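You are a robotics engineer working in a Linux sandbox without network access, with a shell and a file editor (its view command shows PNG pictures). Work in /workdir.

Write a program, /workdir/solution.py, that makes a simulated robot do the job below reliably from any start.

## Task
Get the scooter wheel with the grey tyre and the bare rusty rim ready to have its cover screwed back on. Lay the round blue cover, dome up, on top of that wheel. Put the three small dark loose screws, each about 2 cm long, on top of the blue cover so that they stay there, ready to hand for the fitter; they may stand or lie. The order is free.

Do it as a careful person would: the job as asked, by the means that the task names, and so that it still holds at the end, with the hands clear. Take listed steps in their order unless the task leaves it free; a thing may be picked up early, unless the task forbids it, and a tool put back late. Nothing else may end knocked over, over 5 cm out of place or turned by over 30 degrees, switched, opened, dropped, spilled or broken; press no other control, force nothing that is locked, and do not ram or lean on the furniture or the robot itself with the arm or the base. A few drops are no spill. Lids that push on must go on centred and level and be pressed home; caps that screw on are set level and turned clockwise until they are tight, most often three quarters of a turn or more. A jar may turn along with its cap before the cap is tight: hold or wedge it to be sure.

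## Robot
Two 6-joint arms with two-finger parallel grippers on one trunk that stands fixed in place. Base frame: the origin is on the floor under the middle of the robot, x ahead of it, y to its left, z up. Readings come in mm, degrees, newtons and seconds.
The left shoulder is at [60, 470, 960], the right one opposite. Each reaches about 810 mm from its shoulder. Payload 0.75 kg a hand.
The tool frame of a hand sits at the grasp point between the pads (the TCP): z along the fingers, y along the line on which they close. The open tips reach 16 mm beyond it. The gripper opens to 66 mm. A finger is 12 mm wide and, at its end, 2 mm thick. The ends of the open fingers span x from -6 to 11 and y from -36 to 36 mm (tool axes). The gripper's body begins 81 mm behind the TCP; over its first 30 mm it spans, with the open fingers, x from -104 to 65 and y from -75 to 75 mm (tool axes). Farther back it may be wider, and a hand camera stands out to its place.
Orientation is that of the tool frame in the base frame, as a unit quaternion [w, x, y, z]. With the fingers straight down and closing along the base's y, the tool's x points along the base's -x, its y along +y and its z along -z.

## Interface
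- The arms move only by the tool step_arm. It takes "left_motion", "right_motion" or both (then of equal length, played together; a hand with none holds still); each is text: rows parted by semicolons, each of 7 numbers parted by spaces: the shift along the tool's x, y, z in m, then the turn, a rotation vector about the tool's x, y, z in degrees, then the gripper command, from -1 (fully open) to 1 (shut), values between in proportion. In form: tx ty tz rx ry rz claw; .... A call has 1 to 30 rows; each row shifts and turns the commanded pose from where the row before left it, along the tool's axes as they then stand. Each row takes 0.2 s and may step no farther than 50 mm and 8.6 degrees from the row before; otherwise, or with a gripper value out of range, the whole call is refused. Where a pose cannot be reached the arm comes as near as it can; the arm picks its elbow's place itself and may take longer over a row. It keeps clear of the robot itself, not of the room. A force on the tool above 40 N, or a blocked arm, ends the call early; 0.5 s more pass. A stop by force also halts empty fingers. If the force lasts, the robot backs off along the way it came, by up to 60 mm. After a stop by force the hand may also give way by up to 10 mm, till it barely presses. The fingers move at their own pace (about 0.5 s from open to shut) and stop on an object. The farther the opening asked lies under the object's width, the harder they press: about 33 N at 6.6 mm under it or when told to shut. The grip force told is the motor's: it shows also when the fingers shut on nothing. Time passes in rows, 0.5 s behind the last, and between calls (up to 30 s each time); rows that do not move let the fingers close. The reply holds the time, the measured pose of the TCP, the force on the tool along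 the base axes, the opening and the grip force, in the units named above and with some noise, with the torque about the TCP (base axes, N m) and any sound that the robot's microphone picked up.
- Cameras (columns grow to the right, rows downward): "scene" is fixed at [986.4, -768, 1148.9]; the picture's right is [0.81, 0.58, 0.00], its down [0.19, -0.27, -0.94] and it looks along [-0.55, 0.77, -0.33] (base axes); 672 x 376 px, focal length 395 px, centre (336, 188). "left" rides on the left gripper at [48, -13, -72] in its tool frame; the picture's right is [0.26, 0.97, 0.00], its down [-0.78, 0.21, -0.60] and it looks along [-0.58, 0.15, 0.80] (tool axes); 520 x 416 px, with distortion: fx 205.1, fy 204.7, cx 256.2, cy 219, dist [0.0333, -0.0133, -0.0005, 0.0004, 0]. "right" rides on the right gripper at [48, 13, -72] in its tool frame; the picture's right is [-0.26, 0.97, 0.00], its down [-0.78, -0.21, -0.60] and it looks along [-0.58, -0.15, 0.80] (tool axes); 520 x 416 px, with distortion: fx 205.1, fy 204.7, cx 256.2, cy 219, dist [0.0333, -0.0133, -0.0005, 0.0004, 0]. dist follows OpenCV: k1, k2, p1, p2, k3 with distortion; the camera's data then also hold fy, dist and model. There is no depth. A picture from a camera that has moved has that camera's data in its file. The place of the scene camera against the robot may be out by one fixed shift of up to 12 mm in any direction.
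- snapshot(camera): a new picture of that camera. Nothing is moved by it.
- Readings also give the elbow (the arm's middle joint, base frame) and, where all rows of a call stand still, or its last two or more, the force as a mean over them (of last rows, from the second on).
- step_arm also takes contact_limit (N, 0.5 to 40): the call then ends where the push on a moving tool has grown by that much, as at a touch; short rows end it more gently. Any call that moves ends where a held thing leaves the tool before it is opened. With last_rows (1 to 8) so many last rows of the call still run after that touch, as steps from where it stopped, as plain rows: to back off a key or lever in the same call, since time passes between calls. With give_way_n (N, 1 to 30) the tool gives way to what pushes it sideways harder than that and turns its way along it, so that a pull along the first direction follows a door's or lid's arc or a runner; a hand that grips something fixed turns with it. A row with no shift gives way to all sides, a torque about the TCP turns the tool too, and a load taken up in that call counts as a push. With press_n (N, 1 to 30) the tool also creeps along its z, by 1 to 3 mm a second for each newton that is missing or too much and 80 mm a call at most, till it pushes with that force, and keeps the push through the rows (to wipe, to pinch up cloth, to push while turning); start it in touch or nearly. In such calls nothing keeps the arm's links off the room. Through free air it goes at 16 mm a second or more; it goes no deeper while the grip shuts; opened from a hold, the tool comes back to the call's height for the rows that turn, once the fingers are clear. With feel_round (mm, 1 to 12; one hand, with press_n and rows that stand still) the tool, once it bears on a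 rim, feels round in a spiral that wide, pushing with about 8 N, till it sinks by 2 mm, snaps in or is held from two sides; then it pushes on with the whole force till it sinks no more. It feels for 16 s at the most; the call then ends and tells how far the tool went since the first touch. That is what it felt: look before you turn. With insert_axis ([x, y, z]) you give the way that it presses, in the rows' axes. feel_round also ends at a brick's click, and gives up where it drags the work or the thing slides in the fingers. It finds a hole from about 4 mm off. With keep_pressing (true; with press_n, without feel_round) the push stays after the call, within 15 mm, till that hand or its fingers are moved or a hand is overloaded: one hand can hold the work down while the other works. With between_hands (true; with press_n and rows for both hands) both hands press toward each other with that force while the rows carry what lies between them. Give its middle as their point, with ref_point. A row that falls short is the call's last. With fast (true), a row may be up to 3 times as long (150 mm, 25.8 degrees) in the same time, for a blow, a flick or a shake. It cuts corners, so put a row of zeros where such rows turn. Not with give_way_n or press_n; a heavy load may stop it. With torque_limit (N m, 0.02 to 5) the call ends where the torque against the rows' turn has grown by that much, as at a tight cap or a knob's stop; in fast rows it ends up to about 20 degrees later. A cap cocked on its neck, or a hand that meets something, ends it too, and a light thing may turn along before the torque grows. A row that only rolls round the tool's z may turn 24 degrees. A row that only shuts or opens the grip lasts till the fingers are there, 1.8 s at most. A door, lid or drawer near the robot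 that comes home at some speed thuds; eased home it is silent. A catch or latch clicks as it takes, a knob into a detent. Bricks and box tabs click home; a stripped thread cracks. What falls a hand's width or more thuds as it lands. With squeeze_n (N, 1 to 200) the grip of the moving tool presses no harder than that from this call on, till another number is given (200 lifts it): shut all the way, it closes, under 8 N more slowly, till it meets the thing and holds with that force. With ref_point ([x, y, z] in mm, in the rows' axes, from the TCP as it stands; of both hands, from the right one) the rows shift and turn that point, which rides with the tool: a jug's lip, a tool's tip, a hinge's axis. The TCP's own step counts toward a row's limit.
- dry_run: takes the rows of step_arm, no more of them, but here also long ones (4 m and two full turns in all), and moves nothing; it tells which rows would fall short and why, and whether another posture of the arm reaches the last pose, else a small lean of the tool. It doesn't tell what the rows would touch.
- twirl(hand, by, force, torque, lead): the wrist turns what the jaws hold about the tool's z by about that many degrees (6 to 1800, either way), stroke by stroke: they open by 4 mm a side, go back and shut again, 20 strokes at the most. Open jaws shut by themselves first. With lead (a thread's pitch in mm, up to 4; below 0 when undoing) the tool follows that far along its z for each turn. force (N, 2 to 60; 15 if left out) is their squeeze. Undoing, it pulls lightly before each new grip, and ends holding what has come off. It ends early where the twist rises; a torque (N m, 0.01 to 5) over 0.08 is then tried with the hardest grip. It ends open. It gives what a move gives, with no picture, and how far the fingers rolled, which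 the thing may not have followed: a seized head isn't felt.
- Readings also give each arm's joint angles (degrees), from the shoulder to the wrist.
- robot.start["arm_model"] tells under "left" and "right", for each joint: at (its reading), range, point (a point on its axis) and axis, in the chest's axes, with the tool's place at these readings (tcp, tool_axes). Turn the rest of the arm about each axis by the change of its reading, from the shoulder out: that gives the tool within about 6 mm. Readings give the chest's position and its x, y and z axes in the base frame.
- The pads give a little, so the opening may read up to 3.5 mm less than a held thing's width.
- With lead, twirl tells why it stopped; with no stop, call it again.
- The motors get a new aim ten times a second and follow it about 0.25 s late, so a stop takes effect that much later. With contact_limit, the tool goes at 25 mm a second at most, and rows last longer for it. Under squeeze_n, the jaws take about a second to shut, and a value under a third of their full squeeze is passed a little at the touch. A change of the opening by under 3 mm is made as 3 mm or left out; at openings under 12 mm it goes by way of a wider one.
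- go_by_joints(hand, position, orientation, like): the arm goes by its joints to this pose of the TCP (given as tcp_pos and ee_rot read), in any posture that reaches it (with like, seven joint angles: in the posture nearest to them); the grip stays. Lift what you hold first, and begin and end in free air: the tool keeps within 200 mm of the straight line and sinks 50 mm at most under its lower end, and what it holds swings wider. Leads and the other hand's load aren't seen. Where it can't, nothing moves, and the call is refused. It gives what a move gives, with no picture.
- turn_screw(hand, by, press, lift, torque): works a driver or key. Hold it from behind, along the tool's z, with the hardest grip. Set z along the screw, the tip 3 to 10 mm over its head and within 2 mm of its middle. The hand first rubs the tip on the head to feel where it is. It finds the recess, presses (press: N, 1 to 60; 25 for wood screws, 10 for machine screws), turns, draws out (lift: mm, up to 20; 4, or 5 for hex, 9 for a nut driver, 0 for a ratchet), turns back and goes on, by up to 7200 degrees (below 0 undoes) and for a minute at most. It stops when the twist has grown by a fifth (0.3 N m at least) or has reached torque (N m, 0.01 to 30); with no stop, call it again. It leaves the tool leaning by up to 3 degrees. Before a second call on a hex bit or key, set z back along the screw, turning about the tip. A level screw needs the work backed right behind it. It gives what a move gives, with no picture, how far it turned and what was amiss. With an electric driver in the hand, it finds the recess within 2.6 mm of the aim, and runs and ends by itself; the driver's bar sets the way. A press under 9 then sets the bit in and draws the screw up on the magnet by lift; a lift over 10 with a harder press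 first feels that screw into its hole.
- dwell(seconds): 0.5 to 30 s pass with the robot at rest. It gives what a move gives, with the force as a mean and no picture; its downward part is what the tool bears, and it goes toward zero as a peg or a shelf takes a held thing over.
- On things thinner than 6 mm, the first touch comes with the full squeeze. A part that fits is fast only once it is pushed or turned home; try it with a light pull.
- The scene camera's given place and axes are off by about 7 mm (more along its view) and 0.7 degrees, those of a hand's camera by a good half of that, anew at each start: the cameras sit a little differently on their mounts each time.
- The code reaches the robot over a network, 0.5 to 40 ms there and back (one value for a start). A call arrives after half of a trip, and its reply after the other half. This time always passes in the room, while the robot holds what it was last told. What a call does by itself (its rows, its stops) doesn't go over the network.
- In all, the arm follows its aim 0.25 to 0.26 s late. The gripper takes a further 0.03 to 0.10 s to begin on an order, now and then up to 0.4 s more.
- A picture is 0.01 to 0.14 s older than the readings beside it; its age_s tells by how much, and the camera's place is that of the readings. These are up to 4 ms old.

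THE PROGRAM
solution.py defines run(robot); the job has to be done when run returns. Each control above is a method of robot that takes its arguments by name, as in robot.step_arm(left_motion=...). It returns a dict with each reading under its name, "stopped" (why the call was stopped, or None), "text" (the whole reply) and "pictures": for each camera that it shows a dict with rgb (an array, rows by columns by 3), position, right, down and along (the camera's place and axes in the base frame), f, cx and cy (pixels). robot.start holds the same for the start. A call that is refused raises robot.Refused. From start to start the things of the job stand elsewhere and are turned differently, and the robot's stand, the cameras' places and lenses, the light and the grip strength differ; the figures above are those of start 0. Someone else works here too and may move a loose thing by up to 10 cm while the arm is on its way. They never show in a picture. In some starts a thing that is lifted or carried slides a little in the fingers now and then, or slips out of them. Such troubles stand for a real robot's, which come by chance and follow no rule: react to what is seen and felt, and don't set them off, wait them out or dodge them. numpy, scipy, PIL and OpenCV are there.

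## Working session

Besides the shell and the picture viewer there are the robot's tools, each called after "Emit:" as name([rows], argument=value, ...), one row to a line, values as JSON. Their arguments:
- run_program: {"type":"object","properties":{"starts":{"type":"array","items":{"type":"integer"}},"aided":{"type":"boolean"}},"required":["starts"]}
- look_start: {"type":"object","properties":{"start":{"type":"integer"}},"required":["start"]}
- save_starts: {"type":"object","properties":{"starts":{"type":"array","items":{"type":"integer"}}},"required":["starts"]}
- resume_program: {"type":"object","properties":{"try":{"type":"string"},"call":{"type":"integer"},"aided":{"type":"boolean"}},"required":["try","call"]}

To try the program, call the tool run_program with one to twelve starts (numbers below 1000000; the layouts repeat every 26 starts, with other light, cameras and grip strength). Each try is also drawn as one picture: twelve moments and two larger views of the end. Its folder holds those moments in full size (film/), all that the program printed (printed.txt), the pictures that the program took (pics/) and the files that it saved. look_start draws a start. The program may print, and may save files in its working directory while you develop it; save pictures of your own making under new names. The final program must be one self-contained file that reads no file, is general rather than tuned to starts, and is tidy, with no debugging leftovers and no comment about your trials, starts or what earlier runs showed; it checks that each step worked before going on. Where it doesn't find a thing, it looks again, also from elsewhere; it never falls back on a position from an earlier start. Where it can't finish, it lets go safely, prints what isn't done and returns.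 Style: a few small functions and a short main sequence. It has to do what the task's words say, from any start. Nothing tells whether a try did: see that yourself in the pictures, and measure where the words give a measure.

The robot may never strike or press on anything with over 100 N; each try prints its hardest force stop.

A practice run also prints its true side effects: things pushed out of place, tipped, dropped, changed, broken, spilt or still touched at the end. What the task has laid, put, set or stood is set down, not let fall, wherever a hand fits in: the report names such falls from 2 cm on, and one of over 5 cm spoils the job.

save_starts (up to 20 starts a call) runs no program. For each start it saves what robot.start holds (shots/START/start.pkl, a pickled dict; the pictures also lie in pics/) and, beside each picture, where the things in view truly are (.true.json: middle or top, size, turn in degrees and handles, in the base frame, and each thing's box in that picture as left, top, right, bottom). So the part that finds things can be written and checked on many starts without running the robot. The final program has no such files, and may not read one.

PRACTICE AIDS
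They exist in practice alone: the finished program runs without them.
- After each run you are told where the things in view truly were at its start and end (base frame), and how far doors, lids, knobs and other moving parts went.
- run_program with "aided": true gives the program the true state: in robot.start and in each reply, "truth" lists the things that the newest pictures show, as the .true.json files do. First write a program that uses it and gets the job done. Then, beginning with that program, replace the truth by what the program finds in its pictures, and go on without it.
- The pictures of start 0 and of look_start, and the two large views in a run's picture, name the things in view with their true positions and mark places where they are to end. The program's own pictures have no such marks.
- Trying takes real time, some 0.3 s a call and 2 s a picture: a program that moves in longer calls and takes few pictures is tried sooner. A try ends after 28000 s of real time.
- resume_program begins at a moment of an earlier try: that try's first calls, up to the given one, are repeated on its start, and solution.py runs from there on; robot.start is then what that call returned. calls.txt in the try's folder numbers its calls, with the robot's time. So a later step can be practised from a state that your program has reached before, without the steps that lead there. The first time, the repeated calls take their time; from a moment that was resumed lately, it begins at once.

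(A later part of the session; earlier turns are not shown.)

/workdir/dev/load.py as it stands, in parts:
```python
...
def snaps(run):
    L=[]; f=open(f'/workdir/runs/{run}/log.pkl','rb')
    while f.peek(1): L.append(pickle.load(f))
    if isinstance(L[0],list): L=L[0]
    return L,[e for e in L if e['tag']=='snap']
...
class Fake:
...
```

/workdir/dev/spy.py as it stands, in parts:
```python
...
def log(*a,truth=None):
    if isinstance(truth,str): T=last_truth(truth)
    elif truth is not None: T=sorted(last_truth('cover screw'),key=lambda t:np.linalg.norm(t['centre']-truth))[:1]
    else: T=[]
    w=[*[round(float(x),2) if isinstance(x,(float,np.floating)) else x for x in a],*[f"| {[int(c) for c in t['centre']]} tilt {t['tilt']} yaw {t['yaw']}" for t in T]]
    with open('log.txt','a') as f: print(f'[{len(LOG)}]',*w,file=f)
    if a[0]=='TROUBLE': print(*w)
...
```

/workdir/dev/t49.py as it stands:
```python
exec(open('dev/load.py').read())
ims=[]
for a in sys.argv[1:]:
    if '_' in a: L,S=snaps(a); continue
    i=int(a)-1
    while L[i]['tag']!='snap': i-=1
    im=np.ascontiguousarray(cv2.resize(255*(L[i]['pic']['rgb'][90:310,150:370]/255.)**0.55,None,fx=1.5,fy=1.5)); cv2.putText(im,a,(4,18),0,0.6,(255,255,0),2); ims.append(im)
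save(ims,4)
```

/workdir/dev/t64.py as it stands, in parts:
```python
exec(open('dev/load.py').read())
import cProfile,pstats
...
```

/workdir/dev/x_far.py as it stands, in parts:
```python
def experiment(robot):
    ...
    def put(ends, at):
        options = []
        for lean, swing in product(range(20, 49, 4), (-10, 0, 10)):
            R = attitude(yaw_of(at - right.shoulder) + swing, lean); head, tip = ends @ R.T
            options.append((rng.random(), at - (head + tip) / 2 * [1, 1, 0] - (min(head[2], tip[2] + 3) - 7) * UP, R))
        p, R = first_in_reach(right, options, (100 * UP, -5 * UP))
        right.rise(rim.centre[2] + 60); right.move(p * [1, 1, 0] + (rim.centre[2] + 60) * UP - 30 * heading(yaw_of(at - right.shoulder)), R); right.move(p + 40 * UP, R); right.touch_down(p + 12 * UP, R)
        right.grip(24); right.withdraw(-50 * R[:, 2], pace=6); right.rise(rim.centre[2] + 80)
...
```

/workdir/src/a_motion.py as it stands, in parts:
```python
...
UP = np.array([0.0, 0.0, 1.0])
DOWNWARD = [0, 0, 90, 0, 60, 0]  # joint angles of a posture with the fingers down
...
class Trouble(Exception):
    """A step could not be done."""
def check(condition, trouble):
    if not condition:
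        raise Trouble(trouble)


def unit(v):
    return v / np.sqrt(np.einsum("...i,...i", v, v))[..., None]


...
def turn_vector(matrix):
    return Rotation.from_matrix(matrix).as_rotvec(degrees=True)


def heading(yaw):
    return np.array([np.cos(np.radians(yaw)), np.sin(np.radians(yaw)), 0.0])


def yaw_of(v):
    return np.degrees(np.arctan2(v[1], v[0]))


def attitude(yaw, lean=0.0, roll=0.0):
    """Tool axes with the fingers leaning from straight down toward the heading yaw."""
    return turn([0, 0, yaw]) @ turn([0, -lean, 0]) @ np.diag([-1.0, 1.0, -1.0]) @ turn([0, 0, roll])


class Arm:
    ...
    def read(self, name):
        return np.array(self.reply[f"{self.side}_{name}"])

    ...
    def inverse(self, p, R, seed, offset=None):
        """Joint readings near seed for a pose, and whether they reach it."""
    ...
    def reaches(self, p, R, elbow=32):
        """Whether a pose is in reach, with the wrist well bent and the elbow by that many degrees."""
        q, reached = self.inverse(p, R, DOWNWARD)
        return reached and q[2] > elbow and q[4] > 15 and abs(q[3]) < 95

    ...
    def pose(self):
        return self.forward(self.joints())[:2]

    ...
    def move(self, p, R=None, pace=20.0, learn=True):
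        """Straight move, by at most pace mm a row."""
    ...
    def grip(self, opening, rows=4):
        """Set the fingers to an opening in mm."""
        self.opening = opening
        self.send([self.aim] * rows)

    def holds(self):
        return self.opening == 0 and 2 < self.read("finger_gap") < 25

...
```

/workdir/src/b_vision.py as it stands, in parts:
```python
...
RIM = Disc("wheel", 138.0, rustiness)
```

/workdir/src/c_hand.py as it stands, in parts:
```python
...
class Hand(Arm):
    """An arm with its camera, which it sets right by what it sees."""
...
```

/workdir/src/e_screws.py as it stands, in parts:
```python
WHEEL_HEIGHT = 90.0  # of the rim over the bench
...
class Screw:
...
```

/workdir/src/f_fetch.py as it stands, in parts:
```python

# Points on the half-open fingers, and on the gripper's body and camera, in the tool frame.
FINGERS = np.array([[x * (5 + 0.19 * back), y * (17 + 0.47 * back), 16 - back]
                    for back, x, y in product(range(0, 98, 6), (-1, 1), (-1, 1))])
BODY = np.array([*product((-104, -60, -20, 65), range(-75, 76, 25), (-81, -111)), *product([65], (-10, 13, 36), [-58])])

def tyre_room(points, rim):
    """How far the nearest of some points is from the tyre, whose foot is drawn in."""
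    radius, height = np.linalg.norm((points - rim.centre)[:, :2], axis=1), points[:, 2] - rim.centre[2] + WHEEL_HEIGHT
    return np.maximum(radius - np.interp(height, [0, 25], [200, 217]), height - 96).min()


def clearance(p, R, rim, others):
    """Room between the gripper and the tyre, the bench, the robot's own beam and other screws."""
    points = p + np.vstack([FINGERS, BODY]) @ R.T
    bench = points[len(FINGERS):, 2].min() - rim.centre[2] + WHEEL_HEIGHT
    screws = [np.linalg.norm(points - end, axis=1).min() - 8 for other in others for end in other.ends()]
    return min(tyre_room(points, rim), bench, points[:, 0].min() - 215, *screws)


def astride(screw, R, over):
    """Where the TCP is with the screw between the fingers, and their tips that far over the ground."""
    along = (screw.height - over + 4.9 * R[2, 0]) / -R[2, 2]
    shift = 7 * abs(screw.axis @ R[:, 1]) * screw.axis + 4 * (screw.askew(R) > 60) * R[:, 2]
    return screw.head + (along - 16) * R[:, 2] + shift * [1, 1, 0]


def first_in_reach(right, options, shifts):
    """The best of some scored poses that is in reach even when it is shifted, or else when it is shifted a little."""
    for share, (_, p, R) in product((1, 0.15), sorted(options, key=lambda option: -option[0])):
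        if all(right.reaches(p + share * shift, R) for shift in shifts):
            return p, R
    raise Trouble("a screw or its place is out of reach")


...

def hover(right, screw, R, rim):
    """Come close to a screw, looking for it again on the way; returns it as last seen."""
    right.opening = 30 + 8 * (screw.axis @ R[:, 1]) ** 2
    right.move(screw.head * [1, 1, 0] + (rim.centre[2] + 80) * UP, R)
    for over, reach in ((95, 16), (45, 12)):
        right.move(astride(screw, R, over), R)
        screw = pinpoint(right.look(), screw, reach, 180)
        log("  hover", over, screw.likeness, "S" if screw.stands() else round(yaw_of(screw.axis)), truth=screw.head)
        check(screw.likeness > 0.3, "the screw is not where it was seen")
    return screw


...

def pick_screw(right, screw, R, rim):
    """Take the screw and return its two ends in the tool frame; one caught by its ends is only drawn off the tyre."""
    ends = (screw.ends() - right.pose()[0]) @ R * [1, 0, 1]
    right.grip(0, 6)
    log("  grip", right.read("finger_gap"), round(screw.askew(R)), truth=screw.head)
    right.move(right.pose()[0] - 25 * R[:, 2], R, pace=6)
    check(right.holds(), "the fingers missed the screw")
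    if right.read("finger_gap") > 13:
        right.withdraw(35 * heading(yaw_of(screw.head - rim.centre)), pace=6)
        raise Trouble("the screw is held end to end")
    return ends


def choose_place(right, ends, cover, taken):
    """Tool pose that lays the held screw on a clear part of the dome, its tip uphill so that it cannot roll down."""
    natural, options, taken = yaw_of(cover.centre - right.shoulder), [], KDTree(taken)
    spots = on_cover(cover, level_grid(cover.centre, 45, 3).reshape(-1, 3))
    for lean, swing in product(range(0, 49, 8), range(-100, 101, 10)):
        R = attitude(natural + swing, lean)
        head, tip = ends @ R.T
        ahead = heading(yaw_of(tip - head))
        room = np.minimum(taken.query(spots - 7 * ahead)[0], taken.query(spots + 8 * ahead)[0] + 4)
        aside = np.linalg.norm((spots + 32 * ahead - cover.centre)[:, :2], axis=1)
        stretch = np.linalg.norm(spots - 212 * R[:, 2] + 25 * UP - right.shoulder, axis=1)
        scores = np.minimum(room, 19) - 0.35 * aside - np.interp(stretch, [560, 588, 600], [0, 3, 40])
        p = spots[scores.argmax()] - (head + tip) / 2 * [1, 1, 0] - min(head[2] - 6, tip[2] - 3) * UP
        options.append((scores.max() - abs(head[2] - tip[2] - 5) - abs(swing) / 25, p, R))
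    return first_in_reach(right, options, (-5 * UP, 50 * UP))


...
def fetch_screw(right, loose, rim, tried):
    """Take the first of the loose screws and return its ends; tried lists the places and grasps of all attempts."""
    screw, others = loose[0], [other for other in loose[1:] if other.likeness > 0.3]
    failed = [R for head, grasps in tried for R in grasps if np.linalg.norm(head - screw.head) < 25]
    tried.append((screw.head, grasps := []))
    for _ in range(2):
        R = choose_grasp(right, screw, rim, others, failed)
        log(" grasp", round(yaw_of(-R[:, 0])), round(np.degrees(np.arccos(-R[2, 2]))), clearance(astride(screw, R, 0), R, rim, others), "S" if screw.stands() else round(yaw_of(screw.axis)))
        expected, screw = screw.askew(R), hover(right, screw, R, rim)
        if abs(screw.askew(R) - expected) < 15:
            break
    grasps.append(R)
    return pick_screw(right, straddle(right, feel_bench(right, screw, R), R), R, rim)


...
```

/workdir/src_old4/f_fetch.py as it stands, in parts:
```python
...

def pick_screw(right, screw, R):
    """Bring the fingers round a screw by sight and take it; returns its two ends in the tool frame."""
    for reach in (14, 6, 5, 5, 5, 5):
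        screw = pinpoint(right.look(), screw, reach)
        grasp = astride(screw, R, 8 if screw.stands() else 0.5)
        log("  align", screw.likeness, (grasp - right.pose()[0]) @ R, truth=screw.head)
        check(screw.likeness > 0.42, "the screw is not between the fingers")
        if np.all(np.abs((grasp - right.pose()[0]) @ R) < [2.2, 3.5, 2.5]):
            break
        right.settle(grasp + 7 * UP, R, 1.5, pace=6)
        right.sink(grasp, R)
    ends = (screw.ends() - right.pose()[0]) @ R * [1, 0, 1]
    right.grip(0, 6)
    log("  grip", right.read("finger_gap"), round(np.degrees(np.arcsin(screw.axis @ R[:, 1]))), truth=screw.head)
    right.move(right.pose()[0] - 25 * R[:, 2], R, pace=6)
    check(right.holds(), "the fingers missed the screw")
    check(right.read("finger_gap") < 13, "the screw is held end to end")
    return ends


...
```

```bash
cd /workdir && python - <<'EOF'
import glob,re,collections
C=collections.Counter(); odd=[]
for f in sorted(glob.glob('runs/0[123]*/log.txt')):
    if f[5:8]<'014': continue
    L=open(f).read().split('\n')
    for i,l in enumerate(L):
        m=re.match(r'\[\d+\] +grip ([\d.]+) ?(-?\d+)?',l)
        if m:
            g=float(m[1]); bad='TROUBLE' in L[i+1] and 'end to end' not in L[i+1] and 'true r' not in L[i+1]
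            C[round(g),bad]+=1
            if 4.6<g<9.8 or 11.2<g<18.5: odd.append((f[5:-8].replace('_start','/'),g,m[2],L[i+1][6:50] if bad else 'ok'))
print(sorted(C.items())); print(*odd,sep='\n')
EOF
grep -v loose runs/033_start26/log.txt | grep -B7 "story d706" | cut -c1-125; python dev/t49.py 033_start21 298 307 033_start26 $(grep -v loose runs/033_start26/log.txt | grep -B7 "story d706" | grep "hover 45\|align" | sed 's/^\[\([0-9]*\)\].*/\1/' | sed -n '1p;$p' | tr '\n' ' ')
```

```text
[((0, False), 10), ((0, True), 1), ((4, False), 12), ((8, False), 1), ((8, True), 1), ((9, False), 8), ((10, False), 213), ((10, True), 6), ((11, False), 149), ((11, True), 4), ((18, False), 2), ((19, False), 36)]
('016/25', 9.0, None, 'ok')
('017/2', 9.3, '-10', 'ok')
('017/4', 9.6, '-44', 'ok')
('018/33', 9.2, '0', 'ok')
('021/24', 9.1, '0', 'ok')
('021/32', 9.0, '0', 'ok')
('024/111', 9.2, '0', 'ok')
('030/33', 9.2, '0', 'ok')
('030/33', 9.6, '-16', 'ok')
('031/106', 9.7, '34', 'ok')
('032/33', 9.6, '0', 'ok')
('033/1004', 9.4, '29', 'ok')
('033/1004', 7.7, '36', 'ok')
('033/21', 9.5, '40', 'ok')
('033/21', 8.4, '20', 'TROUBLE !! 309 stopped in row 4 (right hand)')
[287]  grasp 22 44 7.5 0
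[290]   hover 95 0.62 0 | [758, -315, 725] tilt 79 yaw 90.0
[292]   hover 45 0.63 12 | [758, -315, 725] tilt 79 yaw 90.0
[301]   bench 0.19 | [758, -315, 725] tilt 79 yaw 90.0
[302]   align 0.58 [-4.9 -1.7  4.1] [0. 0. 0.] | [758, -315, 725] tilt 79 yaw 90.0
[307]   align 0.58 [ 1.  -0.5 -1.9] [0.4 1.1 0. ] | [758, -315, 725] tilt 79 yaw 90.0
[308]   grip 0.0 5 | [774, -323, 725] tilt 79 yaw 130.0
[312] story d706 h6 L0.40 the fingers missed the screw
```

View /workdir/dev/z.png

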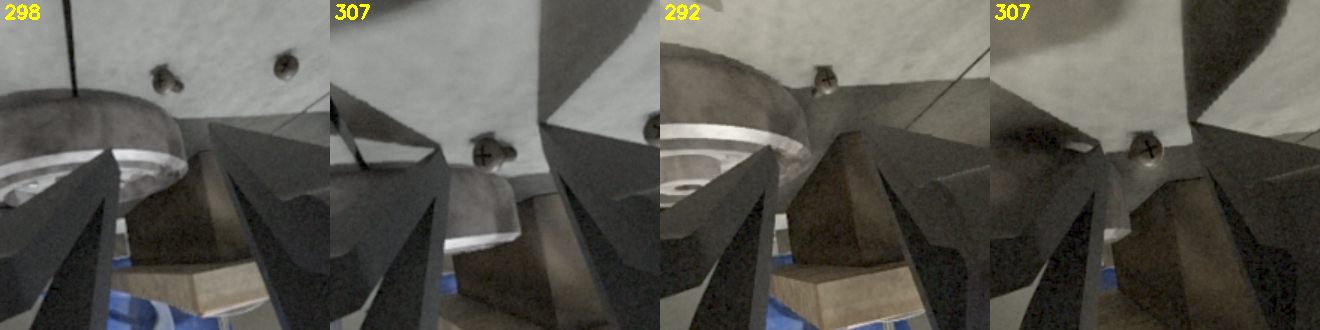

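```bash
cd /workdir && python - <<'EOF'
s=open('src/f_fetch.py').read()
s=s.replace("shift = 7 * abs(screw.axis @ R[:, 1]) * screw.axis + 4","shift = max(2, 7 * abs(screw.axis @ R[:, 1])) * screw.axis + 4")
a=s.index('def first_in_reach('); b=s.index('def hover(')
s=s[:a]+'''def best_in_reach(right, options, shifts):
    """The best of some scored poses that is in reach, the more gladly if it stays so under all these shifts."""
    trials = [(score - cost, share, p, R) for score, p, R in options for cost, share in ((0, 1), (30, 0.15))]
    for _, share, p, R in sorted(trials, key=lambda trial: -trial[0]):
        if all(right.reaches(p + share * shift, R) for shift in shifts):
            return p, R
    raise Trouble("a screw or its place is out of reach")


def choose_grasp(right, screw, rim, others, failed):
    """Tool axes with room round a screw and the fingers square to it, upright if may be and unlike failed ones."""
    natural, options = yaw_of(screw.head - right.shoulder), []
    for lean, swing in product(range(0, 49, 4), range(-120, 121, 10)):
        R = attitude(natural + swing, lean)
        p = astride(screw, R, 0)
        room = clearance(p, R, rim, others)
        askew = np.interp(screw.askew(R), [0, 20, 45, 55, 63, 72, 85], [0, 2, 8, 45, 45, 22, 14])
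        alike = sum(np.linalg.norm(turn_vector(R.T @ axes)) < 18 for axes in failed)
        cost = abs(swing) / 20 + abs(lean - 6) / 4 + askew + 5 * alike - 2 * screw.axis @ heading(natural + swing)
        if room > -4:
            options.append((np.interp(room, [-4, 3, 14], [-60, 6, 28]) - cost, p, R))
    ahead = heading(natural)
    return best_in_reach(right, options, (-20 * UP, 25 * ahead, -20 * ahead, 145 * UP + 20 * ahead))[1]


'''+s[b:]
s=s.replace("first_in_reach","best_in_reach")
a=s.index('def pick_screw('); b=s.index('def choose_place(')
s=s[:a]+'''def pick_screw(right, screw, R):
    """Take the screw that is between the fingers; returns its two ends in the tool frame."""
    ends = (screw.ends() - right.pose()[0]) @ R
    right.grip(0, 6)
    gap = right.read("finger_gap")
    log("  grip", gap, round(screw.askew(R)), truth=screw.head)
    check(np.abs(gap - GRIPS).min() < 1.6, "the fingers have no firm hold on the screw")
    right.move(right.pose()[0] - 25 * R[:, 2], R, pace=6)
    check(right.holds(), "the screw has slipped out")
    ends[:, 1] = (ends[:, 1] - ends[:, 1].mean()) * (gap > 15)
    return ends


'''+s[b:]
s=s.replace("R), R), R, rim)","R), R), R)")
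s=s.replace("# Points on the half-open fingers","GRIPS = np.array([4.0, 10.3, 19.0])  # the fingers' gap on a screw's shank, on its head, and on its two ends\n# Points on the half-open fingers")
s=s.replace('''def tyre_room(points, rim):
    """How far the nearest of some points is from the tyre, whose foot is drawn in."""
    radius, height = np.linalg.norm((points - rim.centre)[:, :2], axis=1), points[:, 2] - rim.centre[2] + WHEEL_HEIGHT
    return np.maximum(radius - np.interp(height, [0, 25], [200, 217]), height - 96).min()


''','')
a=s.index('def clearance('); b=s.index('def astride(')
s=s[:a]+'''def clearance(p, R, rim, others):
    """Room between the gripper and the tyre (whose foot is drawn in), the bench, the robot's beam and other screws."""
    points = p + np.vstack([FINGERS, BODY]) @ R.T
    radius, height = np.linalg.norm((points - rim.centre)[:, :2], axis=1), points[:, 2] - rim.centre[2] + WHEEL_HEIGHT
    tyre = np.maximum(radius - np.interp(height, [0, 25], [200, 217]), height - 96).min()
    screws = [max(np.linalg.norm(points - end, axis=1).min() - 8, 0) for other in others for end in other.ends()]
    return min(tyre, height[len(FINGERS):].min(), points[:, 0].min() - 215, *screws)


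'''+s[b:]
open('src/f_fetch.py','w').write(s)
s=open('dev/x_far.py').read().replace("first_in_reach","best_in_reach")
open('dev/x_far.py','w').write(s)
EOF
cat > dev/t65.py <<'EOF'
exec(open('dev/load.py').read())
L,S=snaps('033_start21'); H=Hand(Fake(L),'right')
for c,h,yaw in (((570,30),(705,-192),45),((570,30),(705,-192),135),((570,-70),(744,-257),0),((570,-70),(744,-257),90),((570,30),(700,-170),90),((570,30),(740,-260),110),((570,30),(680,-200),110),((570,30),(660,-190),20),((470,-70),(330,-260),0),((470,-70),(320,-300),80),((470,-70),(305,-330),40)):
    rim=replace(RIM,centre=np.array([*c,810.]),normal=UP); s=Screw(np.array([*h,726.]),6.0,unit(heading(yaw)-0.2*UP),1); t=time.time()
    try:
        R=choose_grasp(H,s,rim,[],[]); p=astride(s,R,0); r=f"{yaw_of(-R[:,0]):.0f} {np.degrees(np.arccos(-R[2,2])):.0f} room {clearance(p,R,rim,[]):.0f} askew {s.askew(R):.0f} elbow {H.inverse(p,R,DOWNWARD)[0][2]:.0f}"
    except Trouble as e: r=e
    print(c,h,yaw,'r',int(np.linalg.norm(np.subtract(c,h))),'d',int(np.linalg.norm(h-H.shoulder[:2])),r,round(time.time()-t,1))
EOF
python dev/t65.py
```

```text
(570, 30) (705, -192) 45 r 259 d 702 a screw or its place is out of reach 2.3
(570, 30) (705, -192) 135 r 259 d 702 a screw or its place is out of reach 2.3
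(570, -70) (744, -257) 0 r 255 d 716 a screw or its place is out of reach 1.9
(570, -70) (744, -257) 90 r 255 d 716 a screw or its place is out of reach 1.7
(570, 30) (700, -170) 90 r 238 d 706 a screw or its place is out of reach 1.6
(570, 30) (740, -260) 110 r 336 d 711 17 44 room 11 askew 88 elbow 49 4.0
(570, 30) (680, -200) 110 r 254 d 676 54 44 room 4 askew 57 elbow 56 2.2
(570, 30) (660, -190) 20 r 237 d 662 55 48 room 3 askew 35 elbow 64 0.4
(470, -70) (330, -260) 0 r 236 d 342 48 8 room 6 askew 48 elbow 128 0.0
(470, -70) (320, -300) 80 r 274 d 310 83 16 room 15 askew 3 elbow 136 0.0
(470, -70) (305, -330) 40 r 307 d 282 80 4 room 6 askew 40 elbow 136 0.0
```

```bash
cd /workdir; ls; ls dev; cat build.sh final.sh; wc -l src/*.py
```

```text
__pycache__
build.sh
dev
final.sh
pics
runs
shots
solution.py
src
src_old1
src_old2
src_old3
src_old4
start0
ba.py
ba_004_start0_left.pkl
ba_004_start0_right.pkl
ba_004_start3_left.pkl
ba_004_start3_right.pkl
ba_004_start5_left.pkl
ba_004_start5_right.pkl
cases
cases.py
close.py
e1.py
e2.py
e3.py
e4.py
e5.py
e6.py
e7.py
e_alt.py
ends.py
final_v1.py
kin.py
lib.py
lk.py
load.py
ls.py
m.py
mem.txt
mine.py
mine2.py
mined
mined2
o1.txt
obs.pkl
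scene0.png
scene1.png
scene2.png
seq.py
show.py
spy.py
sum.py
t1.py
t10.py
t11.py
t12.py
t13.py
t14.py
t15.py
t16.py
t17.py
t18.py
t19.py
t2.py
t20.py
t21.py
t22.py
t23.py
t24.py
t25.py
t26.py
t27.py
t28.py
t29.py
t3.py
t30.py
t31.py
t32.py
t4.py
t40.py
t41.py
t42.py
t43.py
t44.py
t45.py
t46.py
t47.py
t48.py
t49.py
t5.py
t50.py
t51.py
t52.py
t53.py
t54.py
t55.py
t56.py
t57.py
t58.py
t59.py
t6.py
t60.py
t61.py
t62.py
t63.py
t64.py
t65.py
t7.py
t8.py
t9.py
trace.py
tune.py
view.py
x_cover.py
x_cover2.py
x_far.py
x_lying.py
x_probe.py
x_tyre.py
z.png
z1.png
#!/bin/bash
cd /workdir; cat src/[a-y]*.py $1 dev/spy.py > solution.py; python -m py_compile solution.py
#!/bin/bash
cd /workdir
cat src/[a-y]*.py | grep -v '^ *\(log\|note\)(' | python -c "
import sys,re
s=sys.stdin.read().replace('except Trouble as trouble:','except Trouble:')
open('solution.py','w').write(s)"
python -m py_compile solution.py; python -m pyflakes solution.py 2>/dev/null; wc -l solution.py; grep -n 'log(\|note(\|truth\|print' solution.py
  237 src/a_motion.py
  120 src/b_vision.py
   83 src/c_hand.py
  165 src/d_cover.py
  187 src/e_screws.py
  188 src/f_fetch.py
  980 total
```

```bash
cd /workdir; cat src/a_motion.py src/b_vision.py
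```

```text
"""Lay the blue cover on the scooter wheel, then put the three loose screws on the cover.

The left hand pinches the cover by its edge and tips it onto the rim while the right hand's camera
watches. The right hand then fetches the screws one by one and lays them on the dome, tip uphill.
Lengths are in mm and angles in degrees, in the base frame unless said otherwise.
"""

from contextlib import suppress
from copy import copy
from dataclasses import dataclass, replace
from functools import lru_cache
from itertools import product

import cv2
import numpy as np
from scipy.optimize import least_squares
from scipy.spatial import KDTree
from scipy.spatial.transform import Rotation

UP = np.array([0.0, 0.0, 1.0])
DOWNWARD = [0, 0, 90, 0, 60, 0]  # joint angles of a posture with the fingers down
SIDEWAYS = [0, 20, 130, -50, -60, 90]  # and of one with the fingers level, one over the other


class Trouble(Exception):
    """A step could not be done."""


def check(condition, trouble):
    if not condition:
        raise Trouble(trouble)


def unit(v):
    return v / np.sqrt(np.einsum("...i,...i", v, v))[..., None]


def turn(vector):
    """Rotation matrix of a rotation vector in degrees."""
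    return Rotation.from_rotvec(vector, degrees=True).as_matrix()


def turn_vector(matrix):
    return Rotation.from_matrix(matrix).as_rotvec(degrees=True)


def heading(yaw):
    return np.array([np.cos(np.radians(yaw)), np.sin(np.radians(yaw)), 0.0])


def yaw_of(v):
    return np.degrees(np.arctan2(v[1], v[0]))


def attitude(yaw, lean=0.0, roll=0.0):
    """Tool axes with the fingers leaning from straight down toward the heading yaw."""
    return turn([0, 0, yaw]) @ turn([0, -lean, 0]) @ np.diag([-1.0, 1.0, -1.0]) @ turn([0, 0, roll])


class Arm:
    """One arm: its kinematics, and moves that make up for the friction in its joints."""

    JOINTS = [0, 1, 3, 4, 5, 6]
    # Degrees by which each joint stands beyond its command when it rises and when it falls.
    LAG = np.array([[-0.12, 0.3, 0.0, -0.1, -0.15, -0.1], [0.14, 2.2, 0.6, 0.1, 0.3, 0.1]])

    def __init__(self, robot, side):
        self.robot, self.side, self.reply = robot, side, robot.start
        model, chest = robot.start["arm_model"][side], np.array(robot.start["chest position"])
        self.rest, limits, points, axes = (np.array(model[k])[self.JOINTS] for k in ("at", "range", "point", "axis"))
        self.limits, self.points, self.axes = limits + [0.5, -0.5], points + chest, unit(axes)
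        self.shoulder = self.points[1]
        self.tool = np.array(model["tcp"]) + chest, Rotation.from_matrix(np.transpose(model["tool_axes"])).as_matrix()
        self.lag, self.opening, self.aim = self.LAG.copy(), 66.0, self.rest - self.LAG.mean(0)
        self.offset = np.zeros(6)  # true joint angles less their readings

    def read(self, name):
        return np.array(self.reply[f"{self.side}_{name}"])

    def forward(self, q, offset=None):
        """Place and axes of the tool at the joint readings q, and their Jacobian."""
        angles = q - self.rest + (self.offset if offset is None else offset)
        R, t, axes, points = np.eye(3), np.zeros(3), [], []
        for axis, point, Q in zip(self.axes, self.points, turn(self.axes * angles[:, None])):
            axes.append(R @ axis)
            points.append(R @ point + t)
            t, R = t + R @ (point - Q @ point), R @ Q
        p = R @ self.tool[0] + t
        return p, R @ self.tool[1], np.vstack([np.radians(np.cross(axes, p - points)).T, np.transpose(axes)])

    def inverse(self, p, R, seed, offset=None):
        """Joint readings near seed for a pose, and whether they reach it."""
        q = np.array(seed, float)
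        for _ in range(60):
            here, axes, jacobian = self.forward(q, offset)
            miss = np.r_[p - here, turn_vector(R @ axes.T)]
            if np.abs(miss[:3]).max() < 0.02 and np.abs(miss[3:]).max() < 0.1:
                return q, True
            step = np.linalg.solve(jacobian.T @ jacobian + 0.003 * np.eye(6), jacobian.T @ miss)
            q = np.clip(q + step * min(1, 15 / (np.abs(step).max() + 1e-9)), *self.limits.T)
        return q, np.abs(miss[:3]).max() < 0.3 and np.abs(miss[3:]).max() < 1

    def solve(self, p, R, seed):
        q, reached = self.inverse(p, R, seed)
        check(reached, f"the {self.side} hand cannot reach {p.round()}")
        return q

    def reaches(self, p, R, elbow=32):
        """Whether a pose is in reach, with the wrist well bent and the elbow by that many degrees."""
        q, reached = self.inverse(p, R, DOWNWARD)
        return reached and q[2] > elbow and q[4] > 15 and abs(q[3]) < 95

    def joints(self):
        axes = Rotation.from_quat(np.roll(self.read("ee_rot"), -1)).as_matrix()
        return self.inverse(self.read("tcp_pos"), axes, self.read("joint angles")[self.JOINTS], 0)[0]

    def pose(self):
        return self.forward(self.joints())[:2]

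    def arrive(self, reply, aim):
        self.reply = reply
        self.aim = self.joints() if reply["stopped"] else aim
        check(not reply["stopped"], reply["stopped"])

    def send(self, aims):
        """Command the joint angles, one set a row, in halves where a step is too long."""
        aims, rows, at = list(aims), [], self.aim
        while aims:
            (was, axes, _), (p, R, _) = self.forward(at, 0), self.forward(aims[0], 0)
            shift, swing = axes.T @ (p - was), turn_vector(axes.T @ R)
            if np.linalg.norm(shift) > 48 or np.linalg.norm(swing) > 8.3:
                aims.insert(0, (at + aims[0]) / 2)
                continue
            rows.append(" ".join(f"{v:.6f}" for v in (*shift / 1000, *swing, 1 - self.opening / 33)))
            at = aims.pop(0)
            if len(rows) == 30 or not aims:
                self.arrive(self.robot.step_arm(**{self.side + "_motion": ";".join(rows)}), at)
                rows = []

    def follow(self, poses, learn=True):
        """Lead the tool through closely spaced poses, each joint commanded ahead by its lag."""
        q = turned = self.joints()
        lag, way, aims = q - self.aim, np.full(6, -1), []
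        for p, R in poses:
            q = self.solve(p, R, q) if len(aims) == len(poses) - 1 else self.inverse(p, R, q)[0]
            moving = np.abs(q - turned) > 0.06
            way, turned = np.where(moving, q < turned, way), np.where(moving, q, turned)
            lag = np.where(way >= 0, self.lag[way, range(6)], lag)
            aims.append(q - lag)
        self.send(aims + aims[-1:])
        now = self.joints()
        for j in np.flatnonzero((way >= 0) & learn):
            nominal = self.LAG[way[j], j]
            self.lag[way[j], j] = np.clip(lag[j] + 0.6 * (now[j] - q[j]), nominal - 1.5, nominal + 1.5)

    def move(self, p, R=None, pace=20.0, learn=True):
        """Straight move, by at most pace mm a row."""
        here, axes = self.pose()
        swing = np.zeros(3) if R is None else turn_vector(axes.T @ R)
        count = int(np.ceil(max(np.linalg.norm(p - here) / pace, np.linalg.norm(swing) / min(4, pace / 3), 1)))
        shares = np.arange(1, count + 1) / count
        shares = np.r_[shares[:-1], 1 - 0.4 / count, 1 - 0.1 / count, 1] if count > 1 else shares
        self.follow([(here + s * (p - here), axes @ turn(s * swing)) for s in shares], learn)

    def settle(self, p, R, within=1.0, pace=20.0):
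        """Move, and correct until the tool is within that many mm."""
        for _ in range(8):
            self.move(p, R, pace)
            if np.linalg.norm(self.pose()[0] - p) < within:
                break

    def nudge(self, shift, rows):
        """Shift the command itself evenly, so that joints which are under way go on without a jerk."""
        p, R, _ = self.forward(self.aim)
        step = self.solve(p + shift, R, self.aim) - self.aim
        self.send([self.aim + step * min(1, k / rows) for k in range(1, rows + 2)])

    def sink(self, p, R):
        """Come down the last few mm to p, without turning back."""
        self.move(p + UP, R, pace=2, learn=False)
        for _ in range(4):
            if self.pose()[0][2] < p[2] + 1:
                break
            self.nudge(np.clip(p - self.pose()[0], -3, 3) * [0.5, 0.5, 1], 2)

    def touch_down(self, p, R, depth=36):
        """Come down to p and on until something holds the tool up, then take the load off again."""
        self.move(p, R, pace=3, learn=False)
        lag, free, steps = self.joints() - self.aim, self.read("contact_force")[2], []
        for _ in range(0, depth, 3):
            height = self.pose()[0][2]
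            self.nudge(-3 * UP, 3)
            steps.append(height - self.pose()[0][2])
            stalled = len(steps) > 2 and steps[-1] < 0.7 and sum(steps[-2:]) < 2
            pressed = steps[-1] < 2 and self.read("contact_force")[2] > free + 6
            if stalled or pressed:
                return self.send([(self.aim + self.joints() - lag) / 2, self.joints() - lag])
        raise Trouble(f"the {self.side} hand feels nothing under it")

    def jump(self, p, R, seed):
        """Go through free air by the joints, into the posture nearest to seed."""
        aim = self.solve(p, R, seed) - self.lag.mean(0)
        p, R, _ = self.forward(aim, 0)
        self.arrive(self.robot.go_by_joints(hand=self.side, position=p.tolist(), like=np.insert(aim, 2, 0).tolist(),
                                            orientation=np.roll(Rotation.from_matrix(R).as_quat(), 1).tolist()), aim)

    def grip(self, opening, rows=4):
        """Set the fingers to an opening in mm."""
        self.opening = opening
        self.send([self.aim] * rows)

    def holds(self):
        return self.opening == 0 and 2 < self.read("finger_gap") < 25

    def withdraw(self, shift, pace=20.0):
        """Move away by a shift; where that fails, a little more toward the shoulder."""
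        goal = self.pose()[0] + shift
        for inward in (0, 10, 25):
            with suppress(Trouble):
                return self.move(goal + inward * unit(self.shoulder - goal), pace=pace)

    def rise(self, height):
        self.withdraw(max(height - self.pose()[0][2], 0) * UP)

    def let_go(self):
        """Set down whatever the fingers hold, open them and draw them back."""
        p, R = self.pose()
        if self.holds():
            with suppress(Trouble):
                self.touch_down(p - 4 * UP, R, 200)
        with suppress(Trouble):
            self.grip(max(self.opening, 30))
        self.withdraw(-50 * R[:, 2], pace=8)

    def park(self):
        self.rise(self.shoulder[2] + 20)
        self.jump(self.shoulder + [300, 0, 120], attitude(0), DOWNWARD)


class View:
    """A picture with the place and axes of its camera."""

    def __init__(self, picture):
        self.rgb = picture["rgb"].astype(np.float32)
        self.origin = np.array(picture["position"], float)
        self.axes = Rotation.from_matrix(np.transpose([picture[k] for k in ("right", "down", "along")])).as_matrix()
        self.focal = np.array([picture["f"], picture.get("fy", picture["f"])])
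        self.centre = np.array([picture["cx"], picture["cy"]])
        self.dist = np.array(picture.get("dist", np.zeros(5)), float)

    def project(self, points):
        """Pixels of points; far outside the picture for those behind the camera."""
        x, y, z = np.tensordot(self.axes, points - self.origin, (0, -1))
        z = np.maximum(z, 1e-3)
        r2 = np.minimum((x * x + y * y) / (z * z), 3)
        (fx, fy), (cx, cy), scale = self.focal, self.centre, (1 + r2 * (self.dist[0] + r2 * self.dist[1])) / z
        return np.clip(np.stack([x * scale * fx + cx, y * scale * fy + cy], -1), -1e4, 1e4)

    def blanked(self, outlines):
        """The view with NaN for what lies within these convex outlines."""
        hidden, view = np.zeros(self.rgb.shape[:2], np.uint8), copy(self)
        for pixels in filter(len, outlines):
            cv2.fillConvexPoly(hidden, cv2.convexHull(pixels.round().astype(np.int32)), 1)
        view.rgb = np.where(cv2.dilate(hidden, np.ones((5, 5)))[..., None] > 0, np.float32(np.nan), self.rgb)
        return view


def sample(image, pixels):
    """Values of an image at a grid of pixels; NaN outside it."""
    return cv2.remap(image, pixels.astype(np.float32), None, cv2.INTER_LINEAR, borderValue=(np.nan,) * 3)


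def level_grid(middle, half, pitch):
    """Level square of points round a middle."""
    steps = np.arange(-round(half / pitch), round(half / pitch) + 1) * pitch
    return middle + np.stack([*np.meshgrid(steps, steps), np.zeros((len(steps),) * 2)], -1)


def blueness(rgb):
    return np.clip((rgb[..., 2] - rgb[..., 0]) / 150, 0, 1)


def rustiness(rgb):
    return np.clip(4 * (rgb[..., 0] - rgb[..., 2]) / (rgb[..., 0] + rgb[..., 2] + 40), -1, 1)


@dataclass
class Disc:
    """A round thing, seen by its outline: shade is greater inside the outline than outside."""

    name: str
    radius: float
    shade: object
    centre: np.ndarray = None
    normal: np.ndarray = None
    support: float = 0.0

    def outline(self, count=120):
        a = unit(np.cross([0, 1, 0], self.normal))
        angles = np.linspace(0, 2 * np.pi, count, endpoint=False)[:, None]
        return self.centre + self.radius * (np.cos(angles) * a + np.sin(angles) * np.cross(self.normal, a))

    def tilt(self):
        return np.degrees(np.arccos(self.normal[2]))


def search_disc(view, disc):
    """The level place in front of the robot where a picture is most like the disc."""
    shade, best = disc.shade(view.rgb), (-np.inf, None)
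    r = np.linalg.norm(level_grid(0, disc.radius + 36, 6), axis=-1) - disc.radius
    inside, outside = (r < -4) & (r > -30), (r > 4) & (r < 36)
    kernel = inside / inside.sum() - outside / outside.sum()
    for z in range(720, 960, 12):
        grid = level_grid([550, 0, z], 750, 6)
        score = cv2.filter2D(np.nan_to_num(sample(shade, view.project(grid))), -1, kernel)
        best = max(best, (score.max(), grid.reshape(-1, 3)[score.argmax()]), key=lambda b: b[0])
    return replace(disc, centre=best[1], normal=UP)


def trace_outline(view, disc, reach):
    """Where the shade falls off within reach mm of the disc's outline: numbers of its points, pixels and normals."""
    points = disc.outline()
    pixels = view.project(points)
    along = unit(np.roll(pixels, -1, 0) - np.roll(pixels, 1, 0) + 1e-9)
    out = along[:, ::-1] * [1, -1] * np.sign((view.origin - disc.centre) @ disc.normal) * -1
    half = np.clip(reach * view.focal[0] / np.linalg.norm(points - view.origin, axis=1), 2.5, 40)[:, None]
    steps = np.arange(-42, 42.1, 0.5)
    profile = sample(disc.shade(view.rgb), pixels[:, None] + steps[:, None] * out[:, None])
    fall = np.nan_to_num(np.roll(profile, 3, 1) - np.roll(profile, -3, 1)) * (np.abs(steps) <= half)
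    near_peak = np.abs(steps - steps[fall.argmax(1), None]) < 2.6
    weight = np.maximum(fall - 0.6 * fall.max(1, keepdims=True), 0) * near_peak
    good = np.flatnonzero(fall.max(1) > 0.22)
    shift = (weight[good] @ steps / weight[good].sum(1))[:, None]
    return good, pixels[good] + shift * out[good], out[good]


def outline_misses(view, disc, trace):
    numbers, pixels, normals = trace
    return ((view.project(disc.outline()[numbers]) - pixels) * normals).sum(1)


def fit_disc(view, disc, reach=25.0, play=5.0):
    """Fit a disc to a picture, starting reach mm and play degrees off at most."""
    def shifted(x):
        return replace(disc, centre=disc.centre + x[:3], normal=turn([x[3], x[4], 0]) @ disc.normal)

    x = np.zeros(5)
    for share in (1, 0.6, 0.3, 0.15, 0.1):
        trace = trace_outline(view, shifted(x), reach * share)
        x = least_squares(lambda x: np.r_[outline_misses(view, shifted(x), trace), x[:3] / (2 * reach), x[3:] / play],
                          x, loss="cauchy", f_scale=max(0.5, 3 * share)).x
    misses = outline_misses(view, shifted(x), trace)
    return replace(shifted(x), support=np.sum(np.abs(misses) < 1.0) / len(disc.outline()))


COVER = Disc("cover", 133.5, blueness)
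RIM = Disc("wheel", 138.0, rustiness)
```

```bash
cd /workdir; cat src/c_hand.py src/d_cover.py
```

```text
def finger_edges(gap, length):
    """The outlines of both fingers in the tool frame, from the tips back by length: finger, corner, point."""
    tip = np.array([[4.87, gap / 2 + 2.6, 16], [4.87, gap / 2, 16], [-4.6, gap / 2, 16]])
    finger = np.vstack([tip[0] + length * np.array([0.19, 0.47, -1]), tip, tip[2] + length * np.array([-0.17, 0, -1])])
    return np.array([finger * [1, -1, 1], finger])


class Hand(Arm):
    """An arm with its camera, which it sets right by what it sees."""

    def __init__(self, robot, side):
        super().__init__(robot, side)
        p, R = self.pose()
        view = View(robot.start["pictures"][side])
        self.given_lens, self.lens_axes = (view.origin - p) @ R, R.T @ view.axes
        self.lens = self.given_lens

    def snapshot(self):
        view = View(self.robot.snapshot(camera=self.side)["pictures"][self.side])
        R = view.axes @ self.lens_axes.T
        view.joints = self.inverse(view.origin - R @ self.given_lens, R, self.joints(), 0)[0]
        view.gap = float(self.read("finger_gap"))
        return view

    def placed(self, view, offset=None):
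        """The view with its camera where it truly was."""
        p, R, _ = self.forward(view.joints, offset)
        view = copy(view)
        view.origin, view.axes = p + R @ self.lens, R @ self.lens_axes
        return view

    def in_tool(self, view):
        view = copy(view)
        view.origin, view.axes = self.lens, self.lens_axes
        return view

    def cleared(self, view):
        """The placed view with the hand's own fingers blanked out."""
        return self.placed(view).blanked(self.in_tool(view).project(finger_edges(view.gap, 55)))

    def look(self):
        return self.cleared(self.snapshot())

    def find_lens(self, views):
        """Find the camera's place on its mount from where the open fingertips show."""
        corners, view = finger_edges(views[0].gap, 18), self.in_tool(views[0])
        first, step = corners[:, [0, 2, 3]], (corners[:, [1, 3, 4]] - corners[:, [0, 2, 3]])
        points = (first + np.linspace(0.12, 0.88, 10)[:, None, None, None] * step).reshape(10, -1, 3)
        along = (unit(step) * [[[1]], [[-1]]]).reshape(-1, 3)
        grey = cv2.GaussianBlur(np.sqrt(np.mean([v.rgb for v in views], (0, 3))) / 4, (0, 0), 1)

        def contrast(shifts, width):
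            moved = points - shifts.reshape(-1, 1, 1, 3)
            pixels = view.project(moved)
            out = width * unit(view.project(moved + along) - pixels)[..., ::-1] * [1, -1]
            outside, inside = (sample(grey, (pixels + s * out).reshape(len(moved), -1, 2)) for s in (1, -1))
            return np.tanh(np.nan_to_num(outside - inside)).mean(1)

        shifts = np.stack(np.meshgrid(*[np.arange(-14, 14.1, 1.4)] * 3), -1).reshape(-1, 3)
        best = shifts[contrast(shifts, 3).argmax()]
        for scale in (0.15, 0.03):
            best = (best + scale * shifts)[contrast(best + scale * shifts, 1.2).argmax()]
        self.lens = self.lens + best

    def calibrate(self, sightings):
        """Find the joints' offsets from views of one level disc, each with the disc as fitted to it."""
        views, discs = zip(*sightings)
        traces = [trace_outline(view, disc, 3) for view, disc in sightings]
        x = np.r_[self.offset, np.mean([disc.centre for disc in discs], 0)]

        def misses(x):
            disc = replace(discs[0], centre=x[6:], normal=UP)
            return [outline_misses(self.placed(view, x[:6]), disc, trace) for view, trace in zip(views, traces)]

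        for scale in (5, 1, 0.5):
            x = least_squares(lambda x: np.concatenate([*misses(x), x[:6] * [20, 20, 20, 0.5, 0.5, 0.5]]), x,
                              loss="soft_l1", f_scale=scale).x
            disc = replace(discs[0], centre=x[6:], normal=UP)
            traces = [trace_outline(self.placed(view, x[:6]), disc, 3) for view in views]
        fitting = min(np.sum(np.abs(miss) < 1.5) for miss in misses(x))
        return x[:6], replace(disc, support=fitting / len(disc.outline()))


PINCH = 106.0  # distance of the grasp point from the cover's middle


def locate(view, disc, least=0.45):
    """The disc where it fits a picture best, be it at its last place or another; None if it isn't seen."""
    starts = [search_disc(view, disc)] + ([] if disc.centre is None else [disc])
    fits = [(start, fit_disc(view, start)) for start in starts]
    good = [fit for start, fit in fits if fit.support >= least and np.linalg.norm(fit.centre - start.centre) < 80]
    return max(good, key=lambda fit: fit.support, default=None)


def scene_view(robot):
    return View(robot.snapshot(camera="scene")["pictures"]["scene"])


def find(hand, disc):
    """Look for a disc with the scene camera, and failing that with the hand's from several places."""
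    found = locate(scene_view(hand.robot), disc, 0.6)
    for yaw in np.sign(hand.shoulder[1]) * np.array([-45, -25, 0]):
        if not found:
            hand.jump(hand.shoulder + 400 * heading(yaw) + 130 * UP, attitude(yaw, 15), DOWNWARD)
            found = locate(hand.look(), disc)
    check(found, f"the {disc.name} is nowhere to be seen")
    return found


def survey(hand, disc, poses):
    """Look at a level disc from these poses about it, and set the hand right by it."""
    for _ in range(3):
        views = []
        for shift, R in poses:
            hand.move(disc.centre + shift, R)
            views.append(hand.snapshot())
        if hand.lens is hand.given_lens:
            hand.find_lens(views)
        sightings = [(view, fit) for view in map(hand.cleared, views) if (fit := locate(view, disc, 0.35))]
        if len(sightings) > 1:
            offset, found = hand.calibrate(sightings)
            log(hand.side, hand.lens - hand.given_lens, offset, found.centre, found.support, [int(100 * f.support) for _, f in sightings])
            if found.support > 0.35:
                hand.offset = offset
                return found
        disc = sightings[-1][1] if sightings else find(hand, disc)
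    raise Trouble(f"the {disc.name} cannot be made out from close by")


def level(yaw, dip=0.0):
    """Tool axes with one finger over the other, pointing dip degrees below the heading yaw."""
    return attitude(yaw, 90 - dip, -90)


def dip_of(R):
    return np.degrees(np.arcsin(-R[2, 2]))


def wheel_poses(right, rim):
    """Poses about the rim's middle from which the right hand sees the whole wheel."""
    yaw = yaw_of(rim.centre - right.shoulder)
    return [(up * UP - back * heading(yaw), attitude(yaw, lean))
            for up, back, lean in ((230, 200, 20), (140, 100, 32), (190, 140, 30))]


def survey_wheel(right):
    """Find the wheel's rim, and leave the right hand looking at it."""
    rim = find(right, RIM)
    poses = wheel_poses(right, rim)
    right.jump(rim.centre + poses[0][0], poses[0][1], DOWNWARD)
    return survey(right, rim, poses)


def watch_cover(right, rim, cover):
    """The cover over the wheel as the right hand sees it, from a second place if need be; None if it doesn't."""
    for shift, R in wheel_poses(right, rim)[::2]:
        if found := locate(right.look(), cover):
            return found
        right.move(rim.centre + shift, R)
    return None


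def take_cover(left, rim):
    """Pinch the cover by its overhanging edge and lift it."""
    first = find(left, COVER)
    seen = locate(scene_view(left.robot), first)

    def check_unmoved():
        now = seen and locate(scene_view(left.robot), seen)
        check(not now or np.linalg.norm(now.centre - seen.centre) < 15, "the cover has been moved")

    poses = [([-90, 40, 180], attitude(-22, 5)), ([-130, 90, 180], attitude(-35, 20))]
    left.opening = 66
    left.jump(first.centre + poses[0][0], poses[0][1], DOWNWARD)
    cover = survey(left, first, poses)
    check(cover.centre[2] > rim.centre[2] + 40, "the cover lies too low for the hand to get under its edge")
    ahead, R = heading(-47), level(-47, -6)
    left.move(cover.centre - 190 * ahead + 180 * UP)
    left.jump(cover.centre - 190 * ahead + 140 * UP, level(-47), SIDEWAYS)
    cover = survey(left, cover, [(140 * UP - 190 * ahead, level(-47, 10)), (90 * UP - 230 * ahead, level(-47)),
                                 (50 * UP - 175 * ahead, R)])
    left.move(cover.centre - 170 * ahead, R)
    check_unmoved()
    left.settle(cover.centre - PINCH * ahead + 3 * UP, R, 1.5, pace=10)
    check_unmoved()
    left.grip(12)
    left.grip(0, 6)
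    log("gap", left.read("finger_gap"), truth="wheel cover")
    check(left.holds(), "the fingers missed the cover")
    left.move(left.pose()[0] + 45 * UP, pace=8, learn=False)
    log("lifted", left.read("finger_gap"), truth="wheel cover")


def lower_cover(left, right, rim, yaw):
    """Bring the held cover down aslant till its far edge rests on the rim; returns where it then is."""
    ahead = heading(yaw)
    left.move((rim.centre - PINCH * ahead) * [1, 1, 0] + left.pose()[0][2] * UP, level(yaw, -6), pace=12)
    held = watch_cover(right, rim, replace(COVER, centre=left.pose()[0] + PINCH * ahead, normal=UP))
    log("carried", left.read("finger_gap"), held and held.support, truth="wheel cover")
    for above in (38, 18, 3):
        check(held and left.holds(), "the cover is not in the hand")
        p, R = left.pose()
        slant = turn(max(18, held.tilt() - dip_of(R) + 7) * np.cross(UP, ahead))
        goal = replace(held, normal=slant @ UP,
                       centre=rim.centre + above * UP + (COVER.radius + 4) * ahead - COVER.radius * slant @ ahead)
        swing = turn(np.degrees(np.cross(held.normal, goal.normal)))
        left.settle(goal.centre + swing @ (p - held.centre), swing @ R, 1 + above / 10, pace=10)
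        held = watch_cover(right, rim, goal)
        log("held", held and held.centre - goal.centre, held and round(held.tilt(), 1), left.read("finger_gap"), truth="wheel cover")
    check(held and left.holds(), "the cover is not in the hand")
    return held


def ease_off(left, held, rim, yaw):
    """Open and dip the fingers so that the cover's near edge slides down the lower one onto the rim."""
    (p, R), ahead, depth = left.pose(), heading(yaw), COVER.radius - PINCH
    edge = held.centre - COVER.radius * unit(ahead - held.normal * (ahead @ held.normal))
    shift = rim.centre - (COVER.radius - 4) * ahead + 37 * UP - edge
    dip, rest = dip_of(R), p - depth * R[:, 2]
    for share in (0.15, 0.35, 0.6, 1):
        R, left.opening = level(yaw, dip + share * (43 - dip)), min(66, 4 + 110 * share)
        left.move(rest + share * shift + depth * R[:, 2] - left.opening / 2 * R[:, 1], R, pace=6)
    for _ in range(4):
        left.move(left.pose()[0] - 16 * ahead, R, pace=4)


def cover_wheel(left, right, rim):
    """Lay the cover on the wheel, and see that it lies level in the middle."""
    yaw = yaw_of(rim.centre - left.shoulder) + 18
    for _ in range(4):
        try:
            if not left.holds():
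                take_cover(left, rim)
            ease_off(left, lower_cover(left, right, rim, yaw), rim, yaw)
        except Trouble as trouble:
            log("TROUBLE", trouble, truth="wheel cover")
            if left.holds():
                left.rise(rim.centre[2] + 120)
                continue
            left.let_go()
        left.park()
        laid = watch_cover(right, rim, replace(COVER, centre=rim.centre, normal=UP))
        log("laid", laid and laid.centre - rim.centre, laid and laid.tilt(), laid and laid.support, truth="wheel cover")
        if laid and np.linalg.norm(laid.centre - rim.centre) < 20 and laid.tilt() < 6:
            return replace(laid, centre=np.r_[laid.centre[:2], rim.centre[2]], normal=UP)
    raise Trouble("the cover does not lie on the wheel")
```

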